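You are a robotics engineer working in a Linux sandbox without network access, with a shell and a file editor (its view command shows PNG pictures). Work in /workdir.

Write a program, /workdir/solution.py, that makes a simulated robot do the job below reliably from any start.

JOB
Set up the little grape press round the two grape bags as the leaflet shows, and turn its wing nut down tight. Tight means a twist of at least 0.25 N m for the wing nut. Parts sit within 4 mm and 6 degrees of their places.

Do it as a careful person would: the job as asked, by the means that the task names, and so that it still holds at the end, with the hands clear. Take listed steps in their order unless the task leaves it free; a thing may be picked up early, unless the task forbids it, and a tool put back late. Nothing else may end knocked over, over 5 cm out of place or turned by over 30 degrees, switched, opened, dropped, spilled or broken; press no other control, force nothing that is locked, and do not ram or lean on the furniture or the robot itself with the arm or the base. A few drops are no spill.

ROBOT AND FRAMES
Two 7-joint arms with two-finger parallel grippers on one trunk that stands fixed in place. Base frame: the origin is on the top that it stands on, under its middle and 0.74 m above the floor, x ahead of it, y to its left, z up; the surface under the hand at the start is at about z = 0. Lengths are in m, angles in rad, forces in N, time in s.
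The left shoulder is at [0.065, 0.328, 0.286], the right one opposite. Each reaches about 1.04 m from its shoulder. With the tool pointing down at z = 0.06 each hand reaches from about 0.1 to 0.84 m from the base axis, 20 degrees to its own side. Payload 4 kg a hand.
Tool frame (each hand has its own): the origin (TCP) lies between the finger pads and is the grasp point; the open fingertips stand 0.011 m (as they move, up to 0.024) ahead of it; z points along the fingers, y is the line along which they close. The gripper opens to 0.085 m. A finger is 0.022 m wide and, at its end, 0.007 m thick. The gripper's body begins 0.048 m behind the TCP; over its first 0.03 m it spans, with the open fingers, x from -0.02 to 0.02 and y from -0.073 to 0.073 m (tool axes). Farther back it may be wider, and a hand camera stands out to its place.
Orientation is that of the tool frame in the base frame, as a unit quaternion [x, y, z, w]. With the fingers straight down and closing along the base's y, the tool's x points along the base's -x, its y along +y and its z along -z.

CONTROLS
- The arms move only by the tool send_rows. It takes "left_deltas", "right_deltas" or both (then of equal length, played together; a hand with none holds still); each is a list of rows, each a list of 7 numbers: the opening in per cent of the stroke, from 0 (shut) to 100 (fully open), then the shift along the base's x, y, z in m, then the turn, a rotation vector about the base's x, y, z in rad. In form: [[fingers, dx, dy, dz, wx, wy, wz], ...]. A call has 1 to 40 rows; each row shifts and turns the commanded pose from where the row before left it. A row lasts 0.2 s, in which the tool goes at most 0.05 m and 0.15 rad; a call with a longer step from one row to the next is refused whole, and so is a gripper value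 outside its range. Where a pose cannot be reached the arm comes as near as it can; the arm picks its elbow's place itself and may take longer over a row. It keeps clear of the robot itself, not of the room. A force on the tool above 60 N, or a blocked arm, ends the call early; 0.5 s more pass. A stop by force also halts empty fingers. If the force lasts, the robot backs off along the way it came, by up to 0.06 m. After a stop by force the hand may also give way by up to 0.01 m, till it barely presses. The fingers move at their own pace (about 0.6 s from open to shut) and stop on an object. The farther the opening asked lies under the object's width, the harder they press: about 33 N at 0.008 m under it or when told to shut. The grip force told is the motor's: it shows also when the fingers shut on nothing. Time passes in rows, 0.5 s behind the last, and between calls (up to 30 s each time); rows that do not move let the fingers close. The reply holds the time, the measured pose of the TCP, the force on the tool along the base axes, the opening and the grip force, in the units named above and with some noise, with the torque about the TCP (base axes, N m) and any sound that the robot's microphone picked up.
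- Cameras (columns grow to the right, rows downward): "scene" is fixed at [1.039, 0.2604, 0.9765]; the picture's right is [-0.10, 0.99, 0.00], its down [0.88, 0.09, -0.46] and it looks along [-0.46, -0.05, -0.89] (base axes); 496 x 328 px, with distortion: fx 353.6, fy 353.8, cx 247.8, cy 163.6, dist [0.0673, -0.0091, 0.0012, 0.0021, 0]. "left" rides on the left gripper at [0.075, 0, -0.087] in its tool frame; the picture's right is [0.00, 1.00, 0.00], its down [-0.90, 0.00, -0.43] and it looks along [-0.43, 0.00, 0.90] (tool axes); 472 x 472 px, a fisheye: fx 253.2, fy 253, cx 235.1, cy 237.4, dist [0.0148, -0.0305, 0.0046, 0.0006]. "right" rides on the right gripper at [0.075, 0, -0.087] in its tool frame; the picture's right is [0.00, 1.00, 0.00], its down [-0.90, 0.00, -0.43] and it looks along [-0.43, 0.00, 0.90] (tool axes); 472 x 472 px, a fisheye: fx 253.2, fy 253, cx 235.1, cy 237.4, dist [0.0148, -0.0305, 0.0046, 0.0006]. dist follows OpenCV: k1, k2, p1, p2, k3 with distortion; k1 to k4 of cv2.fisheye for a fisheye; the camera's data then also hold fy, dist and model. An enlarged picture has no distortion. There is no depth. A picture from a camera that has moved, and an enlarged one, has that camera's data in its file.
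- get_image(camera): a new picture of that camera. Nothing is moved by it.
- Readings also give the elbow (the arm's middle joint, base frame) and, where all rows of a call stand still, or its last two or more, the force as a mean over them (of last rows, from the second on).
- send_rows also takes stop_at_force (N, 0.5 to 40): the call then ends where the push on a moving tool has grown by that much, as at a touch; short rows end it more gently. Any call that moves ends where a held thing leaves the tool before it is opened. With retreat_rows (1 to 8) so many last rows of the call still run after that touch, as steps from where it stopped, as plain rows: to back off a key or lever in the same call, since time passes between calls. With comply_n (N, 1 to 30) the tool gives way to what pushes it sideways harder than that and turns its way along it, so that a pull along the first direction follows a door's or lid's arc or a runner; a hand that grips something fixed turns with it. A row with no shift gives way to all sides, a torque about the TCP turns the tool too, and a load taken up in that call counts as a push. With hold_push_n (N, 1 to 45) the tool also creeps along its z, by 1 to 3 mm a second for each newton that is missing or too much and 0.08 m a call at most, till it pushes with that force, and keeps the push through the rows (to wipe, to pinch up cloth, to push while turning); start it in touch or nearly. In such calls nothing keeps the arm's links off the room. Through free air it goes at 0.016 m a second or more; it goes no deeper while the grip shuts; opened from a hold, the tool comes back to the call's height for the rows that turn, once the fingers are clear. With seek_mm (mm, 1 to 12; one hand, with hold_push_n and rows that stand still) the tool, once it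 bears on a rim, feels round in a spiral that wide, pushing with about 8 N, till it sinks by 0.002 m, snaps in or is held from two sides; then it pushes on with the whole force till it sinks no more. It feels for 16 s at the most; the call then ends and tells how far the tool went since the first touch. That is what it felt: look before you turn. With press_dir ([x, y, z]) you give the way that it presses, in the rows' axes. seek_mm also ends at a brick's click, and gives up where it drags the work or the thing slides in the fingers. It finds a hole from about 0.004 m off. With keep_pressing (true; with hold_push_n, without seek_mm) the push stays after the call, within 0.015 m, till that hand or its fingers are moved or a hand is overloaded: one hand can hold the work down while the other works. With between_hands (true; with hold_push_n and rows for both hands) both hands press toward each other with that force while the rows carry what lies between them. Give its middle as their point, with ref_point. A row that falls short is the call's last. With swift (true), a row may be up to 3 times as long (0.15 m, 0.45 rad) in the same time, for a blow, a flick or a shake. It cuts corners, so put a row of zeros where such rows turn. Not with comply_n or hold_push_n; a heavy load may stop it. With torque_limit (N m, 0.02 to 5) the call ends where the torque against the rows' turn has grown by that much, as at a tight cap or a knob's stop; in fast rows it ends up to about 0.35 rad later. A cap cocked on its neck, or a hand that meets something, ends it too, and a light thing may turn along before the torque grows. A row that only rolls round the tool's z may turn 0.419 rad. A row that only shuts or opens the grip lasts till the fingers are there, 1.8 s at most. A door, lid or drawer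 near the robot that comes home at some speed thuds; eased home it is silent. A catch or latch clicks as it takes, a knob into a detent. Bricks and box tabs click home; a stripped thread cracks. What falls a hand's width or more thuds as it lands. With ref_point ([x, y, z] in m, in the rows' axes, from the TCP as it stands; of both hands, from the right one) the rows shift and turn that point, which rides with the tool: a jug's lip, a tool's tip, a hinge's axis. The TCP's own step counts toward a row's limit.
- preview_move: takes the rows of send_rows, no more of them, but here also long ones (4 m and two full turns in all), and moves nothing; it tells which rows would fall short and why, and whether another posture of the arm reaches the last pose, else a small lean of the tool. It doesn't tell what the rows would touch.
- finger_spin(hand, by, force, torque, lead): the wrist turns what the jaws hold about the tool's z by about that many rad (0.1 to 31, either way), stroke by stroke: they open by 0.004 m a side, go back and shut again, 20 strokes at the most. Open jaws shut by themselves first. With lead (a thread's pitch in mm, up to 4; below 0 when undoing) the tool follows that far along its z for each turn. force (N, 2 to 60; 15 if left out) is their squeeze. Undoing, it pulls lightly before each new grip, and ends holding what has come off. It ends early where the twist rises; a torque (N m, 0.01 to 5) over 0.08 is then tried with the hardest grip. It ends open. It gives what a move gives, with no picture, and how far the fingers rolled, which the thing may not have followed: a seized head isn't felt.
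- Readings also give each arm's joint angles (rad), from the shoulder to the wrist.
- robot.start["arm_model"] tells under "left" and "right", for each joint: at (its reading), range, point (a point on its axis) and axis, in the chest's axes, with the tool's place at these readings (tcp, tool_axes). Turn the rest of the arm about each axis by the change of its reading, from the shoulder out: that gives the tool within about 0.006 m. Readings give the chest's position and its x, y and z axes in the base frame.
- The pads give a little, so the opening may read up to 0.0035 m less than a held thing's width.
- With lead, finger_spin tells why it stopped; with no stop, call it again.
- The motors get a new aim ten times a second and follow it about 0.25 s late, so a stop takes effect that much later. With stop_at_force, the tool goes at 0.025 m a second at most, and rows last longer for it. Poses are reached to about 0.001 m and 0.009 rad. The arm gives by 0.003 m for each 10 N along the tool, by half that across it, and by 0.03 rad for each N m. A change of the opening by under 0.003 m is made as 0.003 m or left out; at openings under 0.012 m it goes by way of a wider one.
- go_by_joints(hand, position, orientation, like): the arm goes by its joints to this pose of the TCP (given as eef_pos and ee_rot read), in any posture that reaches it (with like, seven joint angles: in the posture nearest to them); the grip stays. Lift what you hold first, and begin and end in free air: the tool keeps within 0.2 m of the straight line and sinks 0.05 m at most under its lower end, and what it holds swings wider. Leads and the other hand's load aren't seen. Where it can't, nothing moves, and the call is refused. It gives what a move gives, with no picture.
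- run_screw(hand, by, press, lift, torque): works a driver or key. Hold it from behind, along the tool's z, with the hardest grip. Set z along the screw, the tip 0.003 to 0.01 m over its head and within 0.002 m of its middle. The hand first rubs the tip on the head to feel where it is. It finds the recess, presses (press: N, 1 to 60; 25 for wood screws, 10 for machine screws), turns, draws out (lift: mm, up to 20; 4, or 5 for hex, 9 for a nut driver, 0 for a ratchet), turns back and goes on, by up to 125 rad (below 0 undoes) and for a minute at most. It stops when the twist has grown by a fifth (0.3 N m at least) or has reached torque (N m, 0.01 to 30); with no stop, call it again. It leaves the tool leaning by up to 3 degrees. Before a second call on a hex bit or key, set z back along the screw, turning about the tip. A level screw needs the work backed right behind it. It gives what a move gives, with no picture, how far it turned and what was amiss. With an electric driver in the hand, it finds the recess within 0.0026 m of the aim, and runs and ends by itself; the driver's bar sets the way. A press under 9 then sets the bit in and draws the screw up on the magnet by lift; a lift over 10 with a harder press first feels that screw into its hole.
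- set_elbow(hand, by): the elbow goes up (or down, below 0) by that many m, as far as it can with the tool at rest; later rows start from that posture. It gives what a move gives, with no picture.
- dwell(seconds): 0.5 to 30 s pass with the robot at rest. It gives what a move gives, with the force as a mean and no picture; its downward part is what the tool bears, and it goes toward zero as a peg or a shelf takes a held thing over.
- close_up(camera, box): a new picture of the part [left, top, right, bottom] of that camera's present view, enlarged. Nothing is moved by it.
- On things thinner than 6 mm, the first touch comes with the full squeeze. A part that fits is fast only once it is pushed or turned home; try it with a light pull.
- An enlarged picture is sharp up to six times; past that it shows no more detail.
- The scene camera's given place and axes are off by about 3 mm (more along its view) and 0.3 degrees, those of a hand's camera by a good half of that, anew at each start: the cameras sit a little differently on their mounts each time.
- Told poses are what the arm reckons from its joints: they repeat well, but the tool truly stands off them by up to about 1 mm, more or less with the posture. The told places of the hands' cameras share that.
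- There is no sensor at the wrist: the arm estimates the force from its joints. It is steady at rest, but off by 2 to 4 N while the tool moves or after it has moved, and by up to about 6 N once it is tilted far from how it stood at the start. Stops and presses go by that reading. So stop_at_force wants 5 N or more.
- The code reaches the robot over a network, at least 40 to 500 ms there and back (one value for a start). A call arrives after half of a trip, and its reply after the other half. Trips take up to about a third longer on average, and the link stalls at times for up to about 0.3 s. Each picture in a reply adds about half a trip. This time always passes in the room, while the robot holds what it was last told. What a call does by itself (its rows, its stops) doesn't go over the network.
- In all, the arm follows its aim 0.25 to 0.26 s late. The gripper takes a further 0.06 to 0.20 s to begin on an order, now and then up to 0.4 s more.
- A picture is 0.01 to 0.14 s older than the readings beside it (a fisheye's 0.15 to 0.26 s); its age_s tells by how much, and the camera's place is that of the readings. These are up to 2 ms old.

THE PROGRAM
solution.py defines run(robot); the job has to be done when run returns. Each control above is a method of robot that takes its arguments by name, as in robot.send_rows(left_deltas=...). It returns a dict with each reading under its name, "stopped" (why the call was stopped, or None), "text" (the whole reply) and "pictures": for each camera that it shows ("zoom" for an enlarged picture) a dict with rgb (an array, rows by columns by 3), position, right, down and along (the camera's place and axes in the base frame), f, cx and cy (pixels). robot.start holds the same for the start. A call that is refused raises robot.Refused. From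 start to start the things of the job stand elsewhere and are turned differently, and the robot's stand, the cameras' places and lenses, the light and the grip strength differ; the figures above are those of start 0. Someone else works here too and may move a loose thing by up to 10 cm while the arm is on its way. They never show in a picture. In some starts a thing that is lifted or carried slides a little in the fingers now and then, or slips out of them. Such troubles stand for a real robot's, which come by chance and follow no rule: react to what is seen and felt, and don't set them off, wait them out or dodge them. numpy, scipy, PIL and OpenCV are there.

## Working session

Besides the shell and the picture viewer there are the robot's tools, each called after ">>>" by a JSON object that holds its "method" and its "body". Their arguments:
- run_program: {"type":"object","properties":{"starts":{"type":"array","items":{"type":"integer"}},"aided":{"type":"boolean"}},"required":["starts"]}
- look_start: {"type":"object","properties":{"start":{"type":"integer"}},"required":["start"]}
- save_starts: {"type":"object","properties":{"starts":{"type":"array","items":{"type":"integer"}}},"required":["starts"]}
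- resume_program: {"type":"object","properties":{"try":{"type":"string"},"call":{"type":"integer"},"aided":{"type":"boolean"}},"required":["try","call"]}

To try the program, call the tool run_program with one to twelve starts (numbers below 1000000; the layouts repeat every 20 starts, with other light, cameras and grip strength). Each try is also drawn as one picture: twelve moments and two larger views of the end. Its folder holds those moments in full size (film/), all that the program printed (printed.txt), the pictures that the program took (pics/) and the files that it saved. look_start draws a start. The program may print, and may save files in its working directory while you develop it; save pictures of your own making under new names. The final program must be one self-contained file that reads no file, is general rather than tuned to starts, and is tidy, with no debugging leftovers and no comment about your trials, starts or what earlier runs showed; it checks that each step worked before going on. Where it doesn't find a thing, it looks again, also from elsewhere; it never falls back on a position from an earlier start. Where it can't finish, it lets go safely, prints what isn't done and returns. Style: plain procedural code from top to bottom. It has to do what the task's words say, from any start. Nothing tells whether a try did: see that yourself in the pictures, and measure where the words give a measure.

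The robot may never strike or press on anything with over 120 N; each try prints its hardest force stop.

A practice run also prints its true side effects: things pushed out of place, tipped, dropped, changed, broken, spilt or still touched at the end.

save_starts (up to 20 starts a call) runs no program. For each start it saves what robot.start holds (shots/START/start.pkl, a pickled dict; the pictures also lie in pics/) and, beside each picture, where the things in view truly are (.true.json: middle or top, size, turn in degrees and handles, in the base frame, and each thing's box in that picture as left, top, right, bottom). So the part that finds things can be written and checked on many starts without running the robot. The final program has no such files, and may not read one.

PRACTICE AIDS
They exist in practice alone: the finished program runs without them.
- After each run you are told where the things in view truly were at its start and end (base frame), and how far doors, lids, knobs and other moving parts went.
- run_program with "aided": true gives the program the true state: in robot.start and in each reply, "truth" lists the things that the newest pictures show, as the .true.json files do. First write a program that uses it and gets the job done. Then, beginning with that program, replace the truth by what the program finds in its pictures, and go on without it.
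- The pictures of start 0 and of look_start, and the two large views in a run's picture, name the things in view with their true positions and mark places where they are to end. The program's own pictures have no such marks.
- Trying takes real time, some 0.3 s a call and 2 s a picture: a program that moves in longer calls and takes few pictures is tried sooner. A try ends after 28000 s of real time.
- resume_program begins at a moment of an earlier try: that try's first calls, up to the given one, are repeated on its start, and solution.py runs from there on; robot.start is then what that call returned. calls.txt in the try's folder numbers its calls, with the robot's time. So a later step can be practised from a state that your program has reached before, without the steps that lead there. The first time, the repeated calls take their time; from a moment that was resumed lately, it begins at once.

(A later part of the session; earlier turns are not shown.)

```bash
cd /workdir && cat src/h_look.py src/g_move.py
```

```text
# ---------------------------------------------------------------- looking

CAMERA = pose((0.075, 0, -0.087), np.array([[0, 1, 0], [-0.903, 0, -0.43], [-0.43, 0, 0.903]]).T)
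COUNTS = {"pan": 1, "holder": 1, "bag": 2, "half": 2, "staple": 2, "board": 2, "block": 4, "plate": 1, "nut": 1}
UPRIGHT = {kind: [flat(0, 0, 0.004 * (kind == "staple"))] for kind in COUNTS}
# hand, bearing, reach and roll of the views from which the table is searched
OVERVIEWS = ((("left", 1.1, 0.3, 0), ("left", 0.9, 0.52, 0), ("left", 0.2, 0.56, 0), ("left", -0.5, 0.52, 0),
              ("left", -0.6, 0.3, 0), ("right", -0.5, 0.45, 0), ("right", 0.5, 0.52, 0), ("right", 0.9, 0.3, 0)),
             (("right", 0.2, 0.3, 1.5), ("right", 1.0, 0.5, -1.5), ("right", -0.6, 0.3, -1.5),
              ("left", -0.9, 0.42, 1.5), ("left", -0.2, 0.4, -1.5), ("left", 0.5, 0.4, 1.5), ("left", 1.2, 0.42, -1.5)))


def solids(things, growth=0.0):
    return [(SHAPES[thing["kind"]], thing["pose"], growth) for thing in things]


def the_press(world):
    """The pan and the parts that are in their places."""
    return [thing for thing in world["things"] if thing["kind"] == "pan" or "step" in thing]


def lose(thing, how):
    """Notes that a thing has to be searched for, and breaks off what was being done."""
    thing["lost"] = True
    raise RuntimeError("the %s %s" % (thing["kind"], how))


def look(world, hand, points=None):
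    """A picture from a hand's camera; with points, the part of it round them, enlarged."""
    robot = world["robot"]
    if points is None:
        picture = robot.get_image(camera=hand)["pictures"][hand]
    else:
        lens = dict(robot.start["pictures"][hand], pose=tool(world, hand) @ CAMERA @ world["mounts"][hand])
        pixels, limit = project(lens, points), np.array(lens["rgb"].shape[1::-1])
        half = np.clip(np.ptp(pixels, axis=0).max() / 2 + 12, 40, 170)
        centre = np.clip((pixels.min(0) + pixels.max(0)) / 2, half + 30, limit - half - 30)
        box = [int(v) for v in (*centre - half, *centre + half)]
        picture = robot.close_up(camera=hand, box=box)["pictures"]["zoom"]
    axes = Rotation.from_matrix(np.stack([picture["right"], picture["down"], picture["along"]], 1)).as_matrix()
    told = pose(picture["position"], axes)
    own_body = [(SHAPES["robot"], np.eye(4), 0), (gripper(jaw_width(world, hand)), tool(world, hand), 0.0015)]
    return dict(picture, hand=hand, told=told, pose=told @ world["mounts"][hand], blockers=own_body)


def outline_of(thing):
    return apply(thing["pose"], SHAPES[thing["kind"]]["corners"])


def refit(world, views, thing, spans, starts=None, **options):
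    """Fits a thing to the views, with the others in the way, from its pose or from the best of several starts."""
    near = solids([t for t in world["things"] if t is not thing and distance(t, thing) < 0.35], 0.0005)
    fits = [fit(views, SHAPES[thing["kind"]], T, spans, near, **options) for T in starts or [thing["pose"]]]
    return max(fits, key=lambda result: result[1] * min(result[2], 40))


def choose(found, counts):
    """The likeliest things, so many of each kind; what several views agree on counts more."""
    def agree(a, b):
        turned = abs(wrap(yaw_of(a["pose"]) - yaw_of(b["pose"]), 2 * np.pi / LIKE_TURNS.get(a["kind"], 1)))
        return a["kind"] == b["kind"] and distance(a, b) < 0.02 and turned < 0.25

    def clash(a, b):
        return {a["kind"], b["kind"]} != {"staple", "holder"} and distance(a, b) < (
            0.1 if "pan" in (a["kind"], b["kind"]) else 0.03)

    chosen = []
    for thing in sorted(found, key=lambda a: -a["score"] - 0.05 * min(3, sum(agree(a, b) for b in found))):
        likely = thing["score"] > (0.4 if thing["lost"] else 0.55)
        wanted = sum(t["kind"] == thing["kind"] for t in chosen) < counts[thing["kind"]]
        if likely and wanted and not any(clash(thing, t) for t in chosen):
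            chosen.append(thing)
    return chosen


def missing(world):
    """How many things of each kind are not known."""
    counts = {kind: count - sum(t["kind"] == kind for t in world["things"]) for kind, count in COUNTS.items()}
    return {kind: count for kind, count in counts.items() if count > 0}


def survey(world):
    """Looks over the whole table from above for the things that are not known."""
    counts, views, found = missing(world), [], []
    wanted = {kind: UPRIGHT[kind] + toppled(kind) * (kind in world["fallen"]) for kind in counts}
    colours = {"print", *(LOOKS[kind][0] for kind in counts)}
    decoys = [t for t in world["things"] if colours & {piece["colour"] for piece in SHAPES[t["kind"]]["pieces"]}]
    for overviews in OVERVIEWS:
        for hand, bearing, reach, roll in overviews:
            travel(world, hand, poses_of(hand, np.array([bearing, reach, 0.42, 0, 0, roll]))[0])
            views.append(look(world, hand))
            world["bare"] |= table_seen(views[-1])
            found += [dict(thing, view=views[-1], lost=thing["kind"] in world["fallen"]) for thing in
                      find_things(views[-1], wanted, tool(world, hand)[:3, 3], 0.45, 0.0025, solids(decoys, 0.004))]
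        if sum(thing["score"] > 0.68 for thing in choose(found, counts)) == sum(counts.values()):
            break
    world["things"] += choose(found, {kind: count + 2 * (kind in world["fallen"]) for kind, count in counts.items()})
    if not any(thing["kind"] == "leaflet" for thing in world["things"]):
        world["things"].append(find_leaflet(views, world["bare"]))


def sharpen(world):
    """Fits each newly found thing to the view that it was found in."""
    for thing in world["things"]:
        view = thing.pop("view", None)
        if view and thing["kind"] != "pan":
            view["pose"] = view["told"] @ world["mounts"][view["hand"]]
            T, share, _ = refit(world, [view], thing, freedom((0.008, 0.008, 0), (0, 0, 9)))
            if share > 0.5:
                thing["pose"] = T


def calibrate(world, hand):
    """Finds how a hand's camera truly sits, and where the pan is, from three views of the pan."""
    pan, shape, views = the_pan(world), SHAPES["pan"], []
    for roll in (-1.9, 0, 1.9):
        hover_over(world, hand, pan["pose"][:3, 3], roll)
        views.append(look(world, hand, apply(pan["pose"], np.c_[circle(0.125), np.full(24, 0.05)])))
    spans = freedom((0.008, 0.008, 0.005), (0.3, 0.3, 6))
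    for yaws in ((0,), np.radians(np.arange(0, 360, 10))):
        rough = refit(world, views[1:2], pan, spans, [pan["pose"] @ flat(0, 0, 0, yaw) for yaw in yaws])[0]
        starts = [flat(*rough[:2, 3] + by, z, yaw_of(rough))
                  for by in circle(0.003, 3) for z in np.linspace(-0.015, 0.015, 7)]
        fits = [refit(world, [view], pan, spans, starts) for view in views]
        if np.mean([share for _, share, _ in fits]) > 0.8:
            break
    expect(min(share for _, share, _ in fits) < 0.6 and "the pan is not seen clearly")
    note("calibrate", hand, [(round(f[1], 2), f[2]) for f in fits])
    first = flat(*fits[1][0][:2, 3], 0, yaw_of(fits[1][0]))
    normal = np.diag(np.repeat([0.003, 0.003, 0.1, 0.0004, 0.0004, 0.0004], 3) ** -2.0)
    right = np.zeros(18)
    for n, (view, (T, _, _)) in enumerate(zip(views, fits)):
        profile = edge_profiles(view, shape, T, 0.002)
        rest, weight = pull(profile, np.zeros(len(profile["index"])), 1.5)
        rest += ((profile["points"] - apply(first, shape["points"][profile["index"]])) * profile["slope"]).sum(1)
        own, axes = -twist_slope(profile, view["pose"][:3, 3]), view["pose"][:3, :3]
        slope = np.c_[own[:, :3] @ axes, own[:, 3:] @ axes, twist_slope(profile, first[:3, 3])[:, [0, 1, 5]],
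                      np.kron(np.eye(3)[n], own[:, :3])]
        normal += slope.T @ (weight[:, None] * slope) / 4
        right += slope.T @ (weight * rest) / 4
    x = np.linalg.solve(normal, right)
    world["mounts"][hand] = world["mounts"][hand] @ pose(x[:3], turn(x[3:6]))
    pan["pose"] = twisted(first, np.array([x[6], x[7], 0, 0, 0, x[8]]), first[:3, 3])
    note("  mount", x[:3] * 1000, np.degrees(x[3:6]), "pan", pan["pose"][:2, 3], np.degrees(yaw_of(pan["pose"])), x[9:] * 1000)


def locate(world, hand, thing):
    """Brings a loose thing's pose up to date from the hand's camera. Returns whether it was seen."""
    view = look(world, hand)
    others = [t for t in world["things"] if t is not thing]
    guesses = [thing["pose"]]
    if thing.get("astray"):
        spans = freedom((0.004, 0.004, 0.003), (3, 3, 5))
    else:
        spans = freedom((0.006, 0.006, 0), (0, 0, 8))
        blockers = solids([t for t in others if t["kind"] != "holder"])
        found = find_things(view, {thing["kind"]: UPRIGHT[thing["kind"]]}, middle_of(thing), 0.22, 0.002, blockers)
        guesses += [t["pose"] for t in found if t["score"] > 0.6]
    fits = [fit([view], SHAPES[thing["kind"]], T, spans, solids(others, 0.0005)) for T in guesses]
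    best = max(range(len(fits)), key=lambda k: fits[k][1] * (fits[k][2] > 20) + 0.05 * (k == 0))
    note("locate", thing["kind"], [(round(f[1], 2), f[2], np.round(1000 * gap(f[0], thing["pose"])[0], 1)) for f in fits])
    if fits[best][1] < 0.6:
        return False
    thing["pose"] = min(alike(thing["kind"], fits[best][0]), key=lambda T: gap(T, thing["pose"])[1])
    return True


def hover_over(world, hand, point, roll):
    """Takes the hand to where its camera looks down on a point, clear of the robot's posts and of all things."""
    spots = np.concatenate([circle(radius, 24, point[:2]) for radius in np.arange(0, 0.3, 0.015)])
    point = np.r_[spots[np.argmax((from_posts(spots) > 0.2) & (spots[:, 0] > min(0.06, point[0] - 1e-6)))], 0]
    bearing, reach = stances_of(hand, pose(point, DOWN))[0, :2]
    stance = np.array([bearing, min(reach, 0.65), 0.3, 0, 0, roll])
    poses = poses_of(hand, raised(np.tile(stance, (5, 1)), np.linspace(0.3, 0.46, 5)))
    room = headroom(whole_relief(world["things"]), riding(poses, skin(gripper(STROKE))[::3]), 0.024)
    travel(world, hand, poses[np.argmax(np.minimum(room, 0.02))])


def look_for(world, hand, thing):
    """Looks from higher up, and from several sides, for a thing that is not where it was."""
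    for roll in () if thing.get("astray") else (0, 1.8, -1.8):
        hover_over(world, hand, middle_of(thing), roll)
        if locate(world, hand, thing):
            return
    lose(thing, "is not where it was")


def sight_load(world, hand, views):
    """Finds how the load sits between the fingers. Returns whether it is seen there."""
    load, T = world["load"], tool(world, hand)
    expect(not holds(world, hand) and "the %s has left the fingers" % load["kind"])
    shape, before, pads = SHAPES[load["kind"]], T @ load["held"], apply(T, 0.015 * UP)
    spans = freedom((0.006, 0.0015, 0.006), (2.5, 8, 2.5), T[:3, :3])
    slides = list(itertools.product((0, -0.01, 0.01), (0,), (0, 0.01), (0,), (0, -0.25, 0.25, -0.5, 0.5), (0,)))
    for some in (slides[:1], slides):
        starts = [twisted(before, (np.reshape(slide, (2, 3)) @ T[:3, :3].T).ravel(), pads) for slide in some]
        found, share, _ = max((fit(views, shape, start, spans, about=pads) for start in starts),
                              key=lambda result: result[1] * min(result[2], 100))
        if share > 0.75:
            break
    # One picture tells depth poorly: the first after the grip shows by how much, and only a clear slide changes it.
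    sight = T[:3, :3] @ turn((0, -0.63, 0))
    across, _, depth = (apply(found @ inv(before), pads) - pads) @ sight
    if load["depth_error"] is None:
        load["depth_error"] = np.clip(depth, -0.002, 0.006) if abs(across) < 0.002 else 0.0015
    slid = abs(across) > 0.0015 or abs(depth - load["depth_error"]) > 0.004
    found = fit(views, shape, shifted(found, -(load["depth_error"] if slid else depth) * sight[:, 2]),
                freedom((0.0015, 0.0015, 0.0004), (2.5, 3, 2.5), sight), about=pads, search=False)[0]
    note("load", load["kind"], round(share, 2), 0, len(some), np.array([across, depth]) * 1000, (apply(inv(T) @ found @ inv(load["held"]), (0, 0, 0.015)) - (0, 0, 0.015)) * 1000, np.degrees(rotvec((inv(T) @ found @ inv(load["held"]))[:3, :3])), "w", jaw_width(world, hand))
    if share > 0.5:
        load["pose"], load["held"] = found, inv(T) @ found
    return share > 0.5


def joined(things, frame):
    """One model of several things, in the given frame."""
    pieces = []
    for thing in things:
        T = inv(frame) @ thing["pose"]
        for piece in SHAPES[thing["kind"]]["pieces"]:
            lines, normals = piece["lines"] @ T[:3, :3].T, piece["normals"] @ T[:3, :3].T
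            lines[:, :2] += T[:3, 3]
            pieces.append(dict(piece, lines=lines, normals=normals, offsets=piece["offsets"] + normals @ T[:3, 3],
                               corners=apply(T, piece["corners"]), middle=apply(T, piece["middle"])))
    return model(pieces)


def move_press(world, T):
    """Notes a new pose of the pan, and of all that stands in it."""
    pan, level = the_pan(world), flat(*T[:2, 3], 0, yaw_of(T))
    for thing in (t for t in world["things"] if "step" in t):
        thing["pose"] = level @ inv(pan["pose"]) @ thing["pose"]
    pan["pose"] = level


def sight_press(world, views):
    """Brings the pose of the press up to date, as this camera sees it."""
    before = the_pan(world)["pose"]
    marks = [thing for thing in the_press(world) if thing["kind"] in ("pan", "half")]
    others = [t for t in world["things"] if not any(t is mark for mark in marks)]
    spans = freedom((0.003, 0.003, 0), (0, 0, 1.5))
    T, share, _ = fit(views, joined(marks, before), before, spans, solids(others, 0.001))
    note("press", round(share, 2), 0, (T[:3, 3] - before[:3, 3]) * 1000, T[2, 3] * 1000, np.degrees(wrap(yaw_of(T) - yaw_of(before))))
    if share < 0.5:
        lose(the_pan(world), "is not where it was")
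    move_press(world, T)


# ---------------------------------------------------------------- moving the arms

JOINT_SIGNS = {"left": np.array([-1, 1, 1, 1, 1, 1, 1]), "right": np.array([1, 1, -1, 1, -1, 1, -1])}
PARKED = {"left": np.array([1.3, 0.32, 0.42, 0, 0, 0]), "right": np.array([-1.3, 0.32, 0.42, 0, 0, 0])}


def tool(world, hand):
    reading = world["reading"]
    return pose(reading[hand + "_eef_pos"], Rotation.from_quat(reading[hand + "_ee_rot"]).as_matrix())


def jaw_width(world, hand):
    return world["reading"][hand + "_gripper_width"]


def holds(world, hand):
    return world["opening"][hand] == 0 and jaw_width(world, hand) > 0.004


def play(world, hand, steps, **options):
    """Plays steps of six numbers at the hand's present opening. Returns why they were stopped, or None."""
    rows = [[100 * world["opening"][hand] / STROKE, *map(float, step)] for step in steps]
    for first in range(0, len(rows), 40):
        world["reading"] = world["robot"].send_rows(**{hand + "_deltas": rows[first:first + 40]}, **options)
        if world["reading"]["stopped"]:
            return world["reading"]["stopped"]
    return None


def set_jaws(world, hand, width):
    world["opening"][hand] = float(np.clip(width, 0, STROKE))
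    play(world, hand, np.zeros((3, 6)))


def steps_between(A, B):
    return np.c_[B[:, :3, 3] - A[:, :3, 3], rotvec(B[:, :3, :3] @ A[:, :3, :3].transpose(0, 2, 1))]


def steps_along(poses, stride, eased=True):
    """Steps through the poses, none longer than the stride."""
    poses = np.array(poses)
    steps = steps_between(poses[:-1], poses[1:])
    lengths = np.maximum(np.linalg.norm(steps[:, :3], axis=1), np.linalg.norm(steps[:, 3:], axis=1) / 3)
    marks = np.r_[0, np.cumsum(lengths + 1e-9)]
    if marks[-1] < 1e-5:
        return np.zeros((0, 6))
    share = np.linspace(0, 1, int((1.5 if eased else 1) * marks[-1] / stride) + 2)
    at = np.minimum(marks[-1] * (share * share * (3 - 2 * share) if eased else share), marks[-1])
    path = np.tile(np.eye(4), (len(at), 1, 1))
    path[:, :3, :3] = Slerp(marks, Rotation.from_matrix(poses[:, :3, :3]))(at).as_matrix()
    path[:, :3, 3] = np.c_[tuple(np.interp(at, marks, poses[:, k, 3]) for k in range(3))]
    return steps_between(path[:-1], path[1:])


def glide(world, hand, *goals, stride=0.012):
    """Straight moves through free air."""
    poses = [tool(world, hand), *goals]
    return play(world, hand, np.concatenate([steps_along(leg, stride) for leg in zip(poses, poses[1:])]
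                                            + [np.zeros((1, 6))]))


def feel(world, hand, goals, force):
    """A slow move through the goals that ends at a touch."""
    return play(world, hand, steps_along([tool(world, hand), *goals], 0.004, False), stop_at_force=force)


def go_by_joints(world, hand, stance):
    T = poses_of(hand, stance)[0]
    world["reading"] = world["robot"].go_by_joints(
        hand=hand, position=T[:3, 3].tolist(), orientation=Rotation.from_matrix(T[:3, :3]).as_quat().tolist(),
        like=(joints_of(stance[None])[0] * JOINT_SIGNS[hand]).tolist())


def standing(world):
    """The things that are not in a hand."""
    return [thing for thing in world["things"] if thing is not world["load"]]


def travel(world, hand, goal):
    """Takes the tool over everything to the goal, once the other hand is out of the way."""
    other = HANDS[hand == "left"]
    if world["busy"] == other:
        park(world, other)
    world["busy"] = hand
    fingers, load = skin(gripper(max(jaw_width(world, hand), world["opening"][hand])))[::3], np.zeros((0, 3))
    if world["load"]:
        load = apply(world["load"]["held"], skin(SHAPES[world["load"]["kind"]])[::3])
    route = find_route(hand, tool(world, hand), goal, fingers, load, whole_relief(standing(world)),
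                       table_top(world["bare"]))
    expect(route is None and "no free way for the %s hand" % hand)
    stride = 0.03 if world["load"] else 0.048
    expect(play(world, hand, np.concatenate([steps_along(leg, stride) for leg in route] + [np.zeros((1, 6))])))
    note("joints", hand, np.array(world["reading"][hand + "_joint angles"]) * JOINT_SIGNS[hand] - joints_of(stances_of(hand, goal))[0])
    stance = stances_of(hand, goal)[0]
    if stance[2] > 0.41 and not world["load"] and abs(world["reading"][hand + "_joint angles"][2]) > 0.6:
        go_by_joints(world, hand, stance)
    short, angle = gap(tool(world, hand), goal)
    if short > 0.01 or angle > 0.06:
        glide(world, hand, above(hand, tool(world, hand), 0.04))
        raise RuntimeError("the %s hand fell short of its goal" % hand)


def park(world, hand):
    """Takes the hand up and out to the side; an elbow that has wandered sideways comes back up there."""
    travel(world, hand, poses_of(hand, PARKED[hand])[0])


def unfold(world):
    """Lifts both hands and brings the arms into the elbow-up posture, out at the sides."""
    for hand in HANDS:
        glide(world, hand, above(hand, tool(world, hand), 0.41 - tool(world, hand)[2, 3]), stride=0.04)
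    for hand in HANDS:
        go_by_joints(world, hand, PARKED[hand])
    world["busy"] = None
```

```bash
cd /workdir && cat src/i_work.py; cat t_s2.py; cat n.sh stats.sh
```

```text
# ---------------------------------------------------------------- picking and placing

# how high a part hovers over its place before it is lowered
HOVER = {"bag": 0.03, "half": 0.03, "staple": 0.04, "board": 0.062, "block": 0.034, "plate": 0.062, "nut": 0.024}
# from how high a part may be let go where the basket leaves the fingers no room
DROPS = {"board": (0, 0.005, 0.01, 0.015)}
PITCH, TIGHT_TWIST = 0.002, 0.5


def has_moved(world, hand, thing):
    before = thing["pose"]
    if not locate(world, hand, thing):
        look_for(world, hand, thing)
        return True
    shift, angle = gap(before, thing["pose"])
    return shift > 0.005 or angle > 0.09


def close_on(world, plan):
    """Goes down to the thing of a plan and shuts the fingers. Returns whether they hold it."""
    hand, thing = plan["hand"], plan["thing"]
    world["opening"][hand], world["goals"] = plan["opening"], [(hand, thing["pose"] @ plan["take"])]
    travel(world, hand, above(hand, thing["pose"] @ plan["take"], 0.09))
    if has_moved(world, hand, thing):
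        return False
    expect(glide(world, hand, above(hand, thing["pose"] @ plan["take"], 0.035)))
    if has_moved(world, hand, thing):
        return False
    grasp = thing["pose"] @ plan["take"]
    expect(glide(world, hand, above(hand, grasp, 0.03)))
    feel(world, hand, [grasp], 9)
    if gap(tool(world, hand), grasp)[0] < 0.003:
        set_jaws(world, hand, 0)
        note("grip", jaw_width(world, hand), world["reading"][hand + "_grasp_force"], gap(tool(world, hand), grasp))
        if -0.005 < jaw_width(world, hand) - plan["width"] < 0.004 + 0.02 * gap(plan["take"], plan["grip"])[1]:
            return True
        set_jaws(world, hand, plan["opening"])
    note("missed", gap(tool(world, hand), grasp))
    expect(glide(world, hand, above(hand, grasp, 0.09)))
    if not has_moved(world, hand, thing):
        world["failures"][hand].append(grasp)
    return False


def pick(world, make_plan):
    """Takes up the thing of a plan, which is made anew whenever the thing has moved. Returns the plan."""
    for _ in range(5):
        plan = make_plan()
        hand, thing = plan["hand"], plan["thing"]
        note("plan", thing["kind"], hand, round(plan["cost"], 1), thing["pose"][:3, 3], plan["opening"], stances_of(hand, thing["pose"] @ plan["take"])[0], "stop" in plan)
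        if close_on(world, plan):
            break
    else:
        lose(thing, "cannot be taken up")
    world["load"] = thing
    held = inv(plan["grip"]) @ plan["take"] @ inv(tool(world, hand)) @ thing["pose"]
    source = [] if thing.get("astray") else [thing["pose"]]
    thing.update(held=held, width=plan["width"], depth_error=None, in_the_way=False, source=source)
    lifted = above(hand, tool(world, hand), 0.04 if thing["kind"] == "staple" else 0.025)
    expect(glide(world, hand, lifted, stride=0.008))
    thing["pose"] = tool(world, hand) @ thing["held"]
    seen = sight_load(world, hand, [look(world, hand, outline_of(thing))])
    expect(not seen and "the %s is not seen in the fingers" % thing["kind"])
    return plan


def release(world, hand, back=0.0):
    """Opens the fingers a little, and draws them back along their length by so much and then straight up."""
    load = world["load"]
    load["pose"] = tool(world, hand) @ load["held"]
    set_jaws(world, hand, max(jaw_width(world, hand), load["width"]) + RELEASE)
    world["load"] = None
    clear = tool(world, hand) @ pose(-back * UP)
    feel(world, hand, [clear, above(hand, clear, 0.02)], 10)
    expect(glide(world, hand, above(hand, tool(world, hand), 0.06)))


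def the_basket(world):
    return [thing for thing in the_press(world) if thing["kind"] == "half"]


def eyes_near(world, T):
    """The two eyes of the basket that are nearest to a pose."""
    eyes = np.concatenate([apply(half["pose"], EYE * [(1, 1, 1), (-1, 1, 1)]) for half in the_basket(world)])
    return eyes[np.argsort(np.linalg.norm(eyes - T[:3, 3], axis=1))[:2]]


def target_of(world, kind, place):
    """The pose of a place; for a staple, as the basket's eyes stand."""
    target = the_pan(world)["pose"] @ place
    if kind == "staple":
        eyes = eyes_near(world, target)
        across = np.arctan2(*(eyes[1] - eyes[0])[1::-1]) + np.pi / 2
        return flat(*eyes.mean(0)[:2], target[2, 3], yaw_of(target) + wrap(across - yaw_of(target), np.pi))
    return target


def aim(world, hand, place):
    """Sights the load and the press together. Returns the load's target."""
    load = world["load"]
    load["pose"] = tool(world, hand) @ load["held"]
    near = apply(target_of(world, load["kind"], place), SHAPES[load["kind"]]["corners"])
    views = [look(world, hand), look(world, hand, np.r_[outline_of(load), near])]
    expect(not sight_load(world, hand, views[1:]) and "the %s is not seen in the fingers" % load["kind"])
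    sight_press(world, views)
    if load["kind"] == "staple":
        spans = freedom((0.001, 0.001, 0.0005), (0, 0, 0.7))
        for half in the_basket(world):
            half["pose"] = refit(world, views[1:], half, spans, search=False)[0]
        note("eyes", apply(inv(the_pan(world)["pose"]), eyes_near(world, load["pose"])) * 1000)
    return target_of(world, load["kind"], place)


def lower(world, hand, place, drop):
    """Brings the load over its place in the press and lowers it there."""
    load, kind = world["load"], world["load"]["kind"]
    target, rise = target_of(world, kind, place), HOVER[kind] * UP
    aside = 0.02 * unit((apply(target, SHAPES[kind]["middle"]) - the_pan(world)["pose"][:3, 3]) * (1, 1, 0))
    if kind in ("plate", "nut"):
        aside = -0.06 * unit((target @ inv(load["held"]))[:3, 0] * (1, 1, 0))
    aside *= kind != "staple"
    world["goals"].append((hand, target @ inv(load["held"])))
    travel(world, hand, shifted(target, rise + aside) @ inv(load["held"]))
    for force in (8, 12, 16):
        goal = aim(world, hand, place) @ inv(load["held"])
        expect(glide(world, hand, shifted(goal, rise), stride=0.008))
        if not feel(world, hand, [shifted(goal, rise - 0.007 * UP)], 8):
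            feel(world, hand, [shifted(goal, rise - 0.011 * UP), shifted(goal, drop * UP)], force)
        short = tool(world, hand)[2, 3] - goal[2, 3]
        note("lower", (tool(world, hand)[:3, 3] - goal[:3, 3]) * 1000, world["reading"]["stopped"] and world["reading"]["stopped"][:40], world["reading"][hand + "_ft_force"])
        if short < drop + (0.003 if world["reading"]["stopped"] else 0.005):
            return
        expect(not holds(world, hand) and "the %s has left the fingers" % kind)
        back_up = shifted(tool(world, hand), rise - short * UP)
        expect(glide(world, hand, back_up, shifted(goal, rise + aside), stride=0.008))
    raise RuntimeError("the %s does not go down into its place" % kind)


def set_down(world, hand, target):
    """Stands the load on the table."""
    load = world["load"]
    world["goals"].append((hand, target @ inv(load["held"])))
    travel(world, hand, above(hand, target @ inv(load["held"]), 0.04))
    load["pose"] = tool(world, hand) @ load["held"]
    seen = sight_load(world, hand, [look(world, hand, outline_of(load))])
    goal = target @ inv(load["held"])
    feel(world, hand, [above(hand, goal, 0.02), goal], 8)
    release(world, hand, 0.035 * (load["kind"] == "half"))
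    load.update(pose=target, astray=target[2, 2] < 0.99)
    if not seen:
        lose(load, "was set down unseen")


def check_place(world, hand, thing, place):
    """Looks at a part that was let go, and finds how it truly lies."""
    views = [look(world, hand)]
    thing["pose"] = the_pan(world)["pose"] @ place
    sight_press(world, views)
    spans = freedom((0.005, 0.005, 0.002), (1.5, 1.5, 6))
    thing["pose"], share, _ = refit(world, views, thing, spans, [the_pan(world)["pose"] @ place])
    note("check", thing["kind"], round(share, 2), 0, (middle_of(thing) - middle_of(dict(thing, pose=the_pan(world)["pose"] @ place))) * 1000, np.degrees(rotvec((inv(the_pan(world)["pose"] @ place) @ thing["pose"])[:3, :3])))
    if share < 0.45:
        lose(thing, "is not seen in its place")


def roll_of(hand, T):
    return stances_of(hand, T)[0, 5]


def regrip_nut(world, hand, nut):
    """Turns the open hand back above the nut's wings, and takes the nut by its hub."""
    nut["pose"] = flat(*nut["pose"][:3, 3], yaw_of(nut["pose"]))
    views = [look(world, hand, outline_of(nut))]
    starts = [nut["pose"] @ flat(0, 0, 0, yaw) for yaw in np.arange(0, np.pi, np.pi / 5)]
    nut["pose"], share, _ = refit(world, views, nut, freedom((0.002, 0.002, 0.003), (0, 0, 22)), starts)
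    note("nut", round(share, 2), nut["pose"][:3, 3] * 1000, np.degrees(yaw_of(nut["pose"])), [(t["centre"], t["yaw"]) for t in DEV.get("truth", []) if t["name"] == "wing nut"])
    if share < 0.45:
        lose(nut, "is not seen on the spindle")
    grasps = [nut["pose"] @ flat(0, 0, 0.006 + linkage(nut["width"])[1], yaw) @ pose(R=DOWN) for yaw in (0, np.pi)]
    grasp = min(grasps, key=lambda T: abs(roll_of(hand, T) - 0.9))
    world["opening"][hand] = nut["width"] + 0.016
    travel(world, hand, shifted(grasp, 0.045 * UP))
    feel(world, hand, [shifted(grasp, 0.035 * UP), grasp], 9)
    set_jaws(world, hand, 0)
    world["load"], nut["held"] = nut, inv(tool(world, hand)) @ nut["pose"]
    expect(not holds(world, hand) and "the fingers missed the wing nut")


def is_tight(world, hand):
    """Measures the twist that the wing nut puts up against a small further turn."""
    before = world["robot"].dwell(seconds=1.5)[hand + "_wrist_torque"][2]
    play(world, hand, np.tile([0, 0, 0, 0, 0, -0.008], (5, 1)))
    world["reading"] = world["robot"].dwell(seconds=1.5)
    note("twist", before, world["reading"][hand + "_wrist_torque"][2])
    return world["reading"][hand + "_wrist_torque"][2] - before > TIGHT_TWIST


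def screw_down(world, hand, nut):
    """Turns the wing nut down in half turns, and slowly at the last, till it is tight."""
    slowly = False
    for _ in range(70):
        if roll_of(hand, tool(world, hand)) < -1.35 or not holds(world, hand):
            release(world, hand)
            regrip_nut(world, hand, nut)
        T = tool(world, hand)
        if slowly:
            stride, sink, options = 0.025, 0.025 * PITCH / (2 * np.pi), {"torque_limit": 0.5}
        else:
            stride, sink, options = 0.12, 0, {"torque_limit": 0.35, "hold_push_n": 6}
        rows = np.tile([0, 0, -sink, 0, 0, -stride], (min(40, int((roll_of(hand, T) + 1.6) / stride) + 1), 1))
        stop = play(world, hand, rows, ref_point=(T[:3, :3] @ nut["held"][:3, 3] * (1, 1, 0)).tolist(), **options)
        nut["pose"] = tool(world, hand) @ nut["held"]
        note("turn", slowly, round(roll_of(hand, tool(world, hand)) - roll_of(hand, T), 3), nut["pose"][:3, 3] * 1000, world["reading"][hand + "_ft_force"], world["reading"][hand + "_wrist_torque"], stop and stop[:70])
        if stop and "torque" in stop and nut["pose"][2, 3] < NUT_SEAT + 0.0035:
            slowly = True
            if is_tight(world, hand):
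                return
    raise RuntimeError("the wing nut does not get tight")
from showview import *
load('d_find','e_reach','f_plan','g_move','h_look','hh_search');V='-v' in sys.argv;G['note']=lambda *a:V and print('  ',*a);G['GUESS']=1; globals().update(G)
np.set_printoptions(precision=3,suppress=True,linewidth=160)
import re
ims=[]
for run in [a for a in sys.argv[1:] if a!='-v']:
    run,*only=run.split(':')
    for l in open(f'runs/{run}/notes.txt'):
        if ' SEARCH ' not in l: continue
        n=int(l[1:l.index(']')]);kind=l.split()[2]
        if only and str(n) not in only: continue
        ns=[k for k in range(n,0,-1) if glob.glob(f'runs/{run}/view{k:04d}.pkl')][:3][::-1]
        vs=[getview(run,k) for k in ns];d=vs[0][1];views=[x[0] for x in vs]
        th=[t for t in d['things'] if t.get('lost') and t['kind']==kind][0];t0=time.time()
        T,sure=search_views(views,kind,middle_of(th)*(1,1,0),[t for t in d['things'] if not t.get('lost')])
        print(run,n,kind,'%.2f'%sure,apply(T,SHAPES[kind]['middle']),'tilt %.0f'%np.degrees(np.arccos(T[2,2])),'%.0fs'%(time.time()-t0),l[l.index('[('):][:90].strip(),flush=True)
        ims.append(overlay(views[0],[(SHAPES[kind],T)],1))
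sheet(ims,4,'a.png',.8)
#!/bin/bash
# n.sh RUN [pattern]
grep -E "${2:-CHAOS|SEARCH|TROUBLE|CRASH|plan|check|review|missed|tight}" runs/$1/notes.txt | cut -c1-${3:-170}
#!/bin/bash
python t_err.py runs/$1_start* | python -c "
import sys,re,numpy as np,collections
D=collections.defaultdict(list)
for l in sys.stdin:
    for k,a,b,c,d in re.findall(r'(\w+)\(([-\d.]+),([-\d.]+),([-\d.]+)\|([-\d]+)',l): D[k].append((np.hypot(float(a),float(b)),abs(float(c)),abs(float(d))))
for k,v in D.items(): v=np.array(v);print(k,len(v),'xy max %.1f mean %.1f z %.0f yaw %.0f'%(v[:,0].max(),v[:,0].mean(),v[:,1].max(),v[:,2].max()))
"
for r in runs/$1_start*; do echo ${r#*start} plans $(grep -c " plan " $r/notes.txt) stop $(grep " plan " $r/notes.txt | grep -c True) lower $(grep -c " lower " $r/notes.txt) missed $(grep -c missed $r/notes.txt) crash $(grep -c CRASH $r/notes.txt) $(grep SEARCH $r/notes.txt | cut -d' ' -f3,4); done
```

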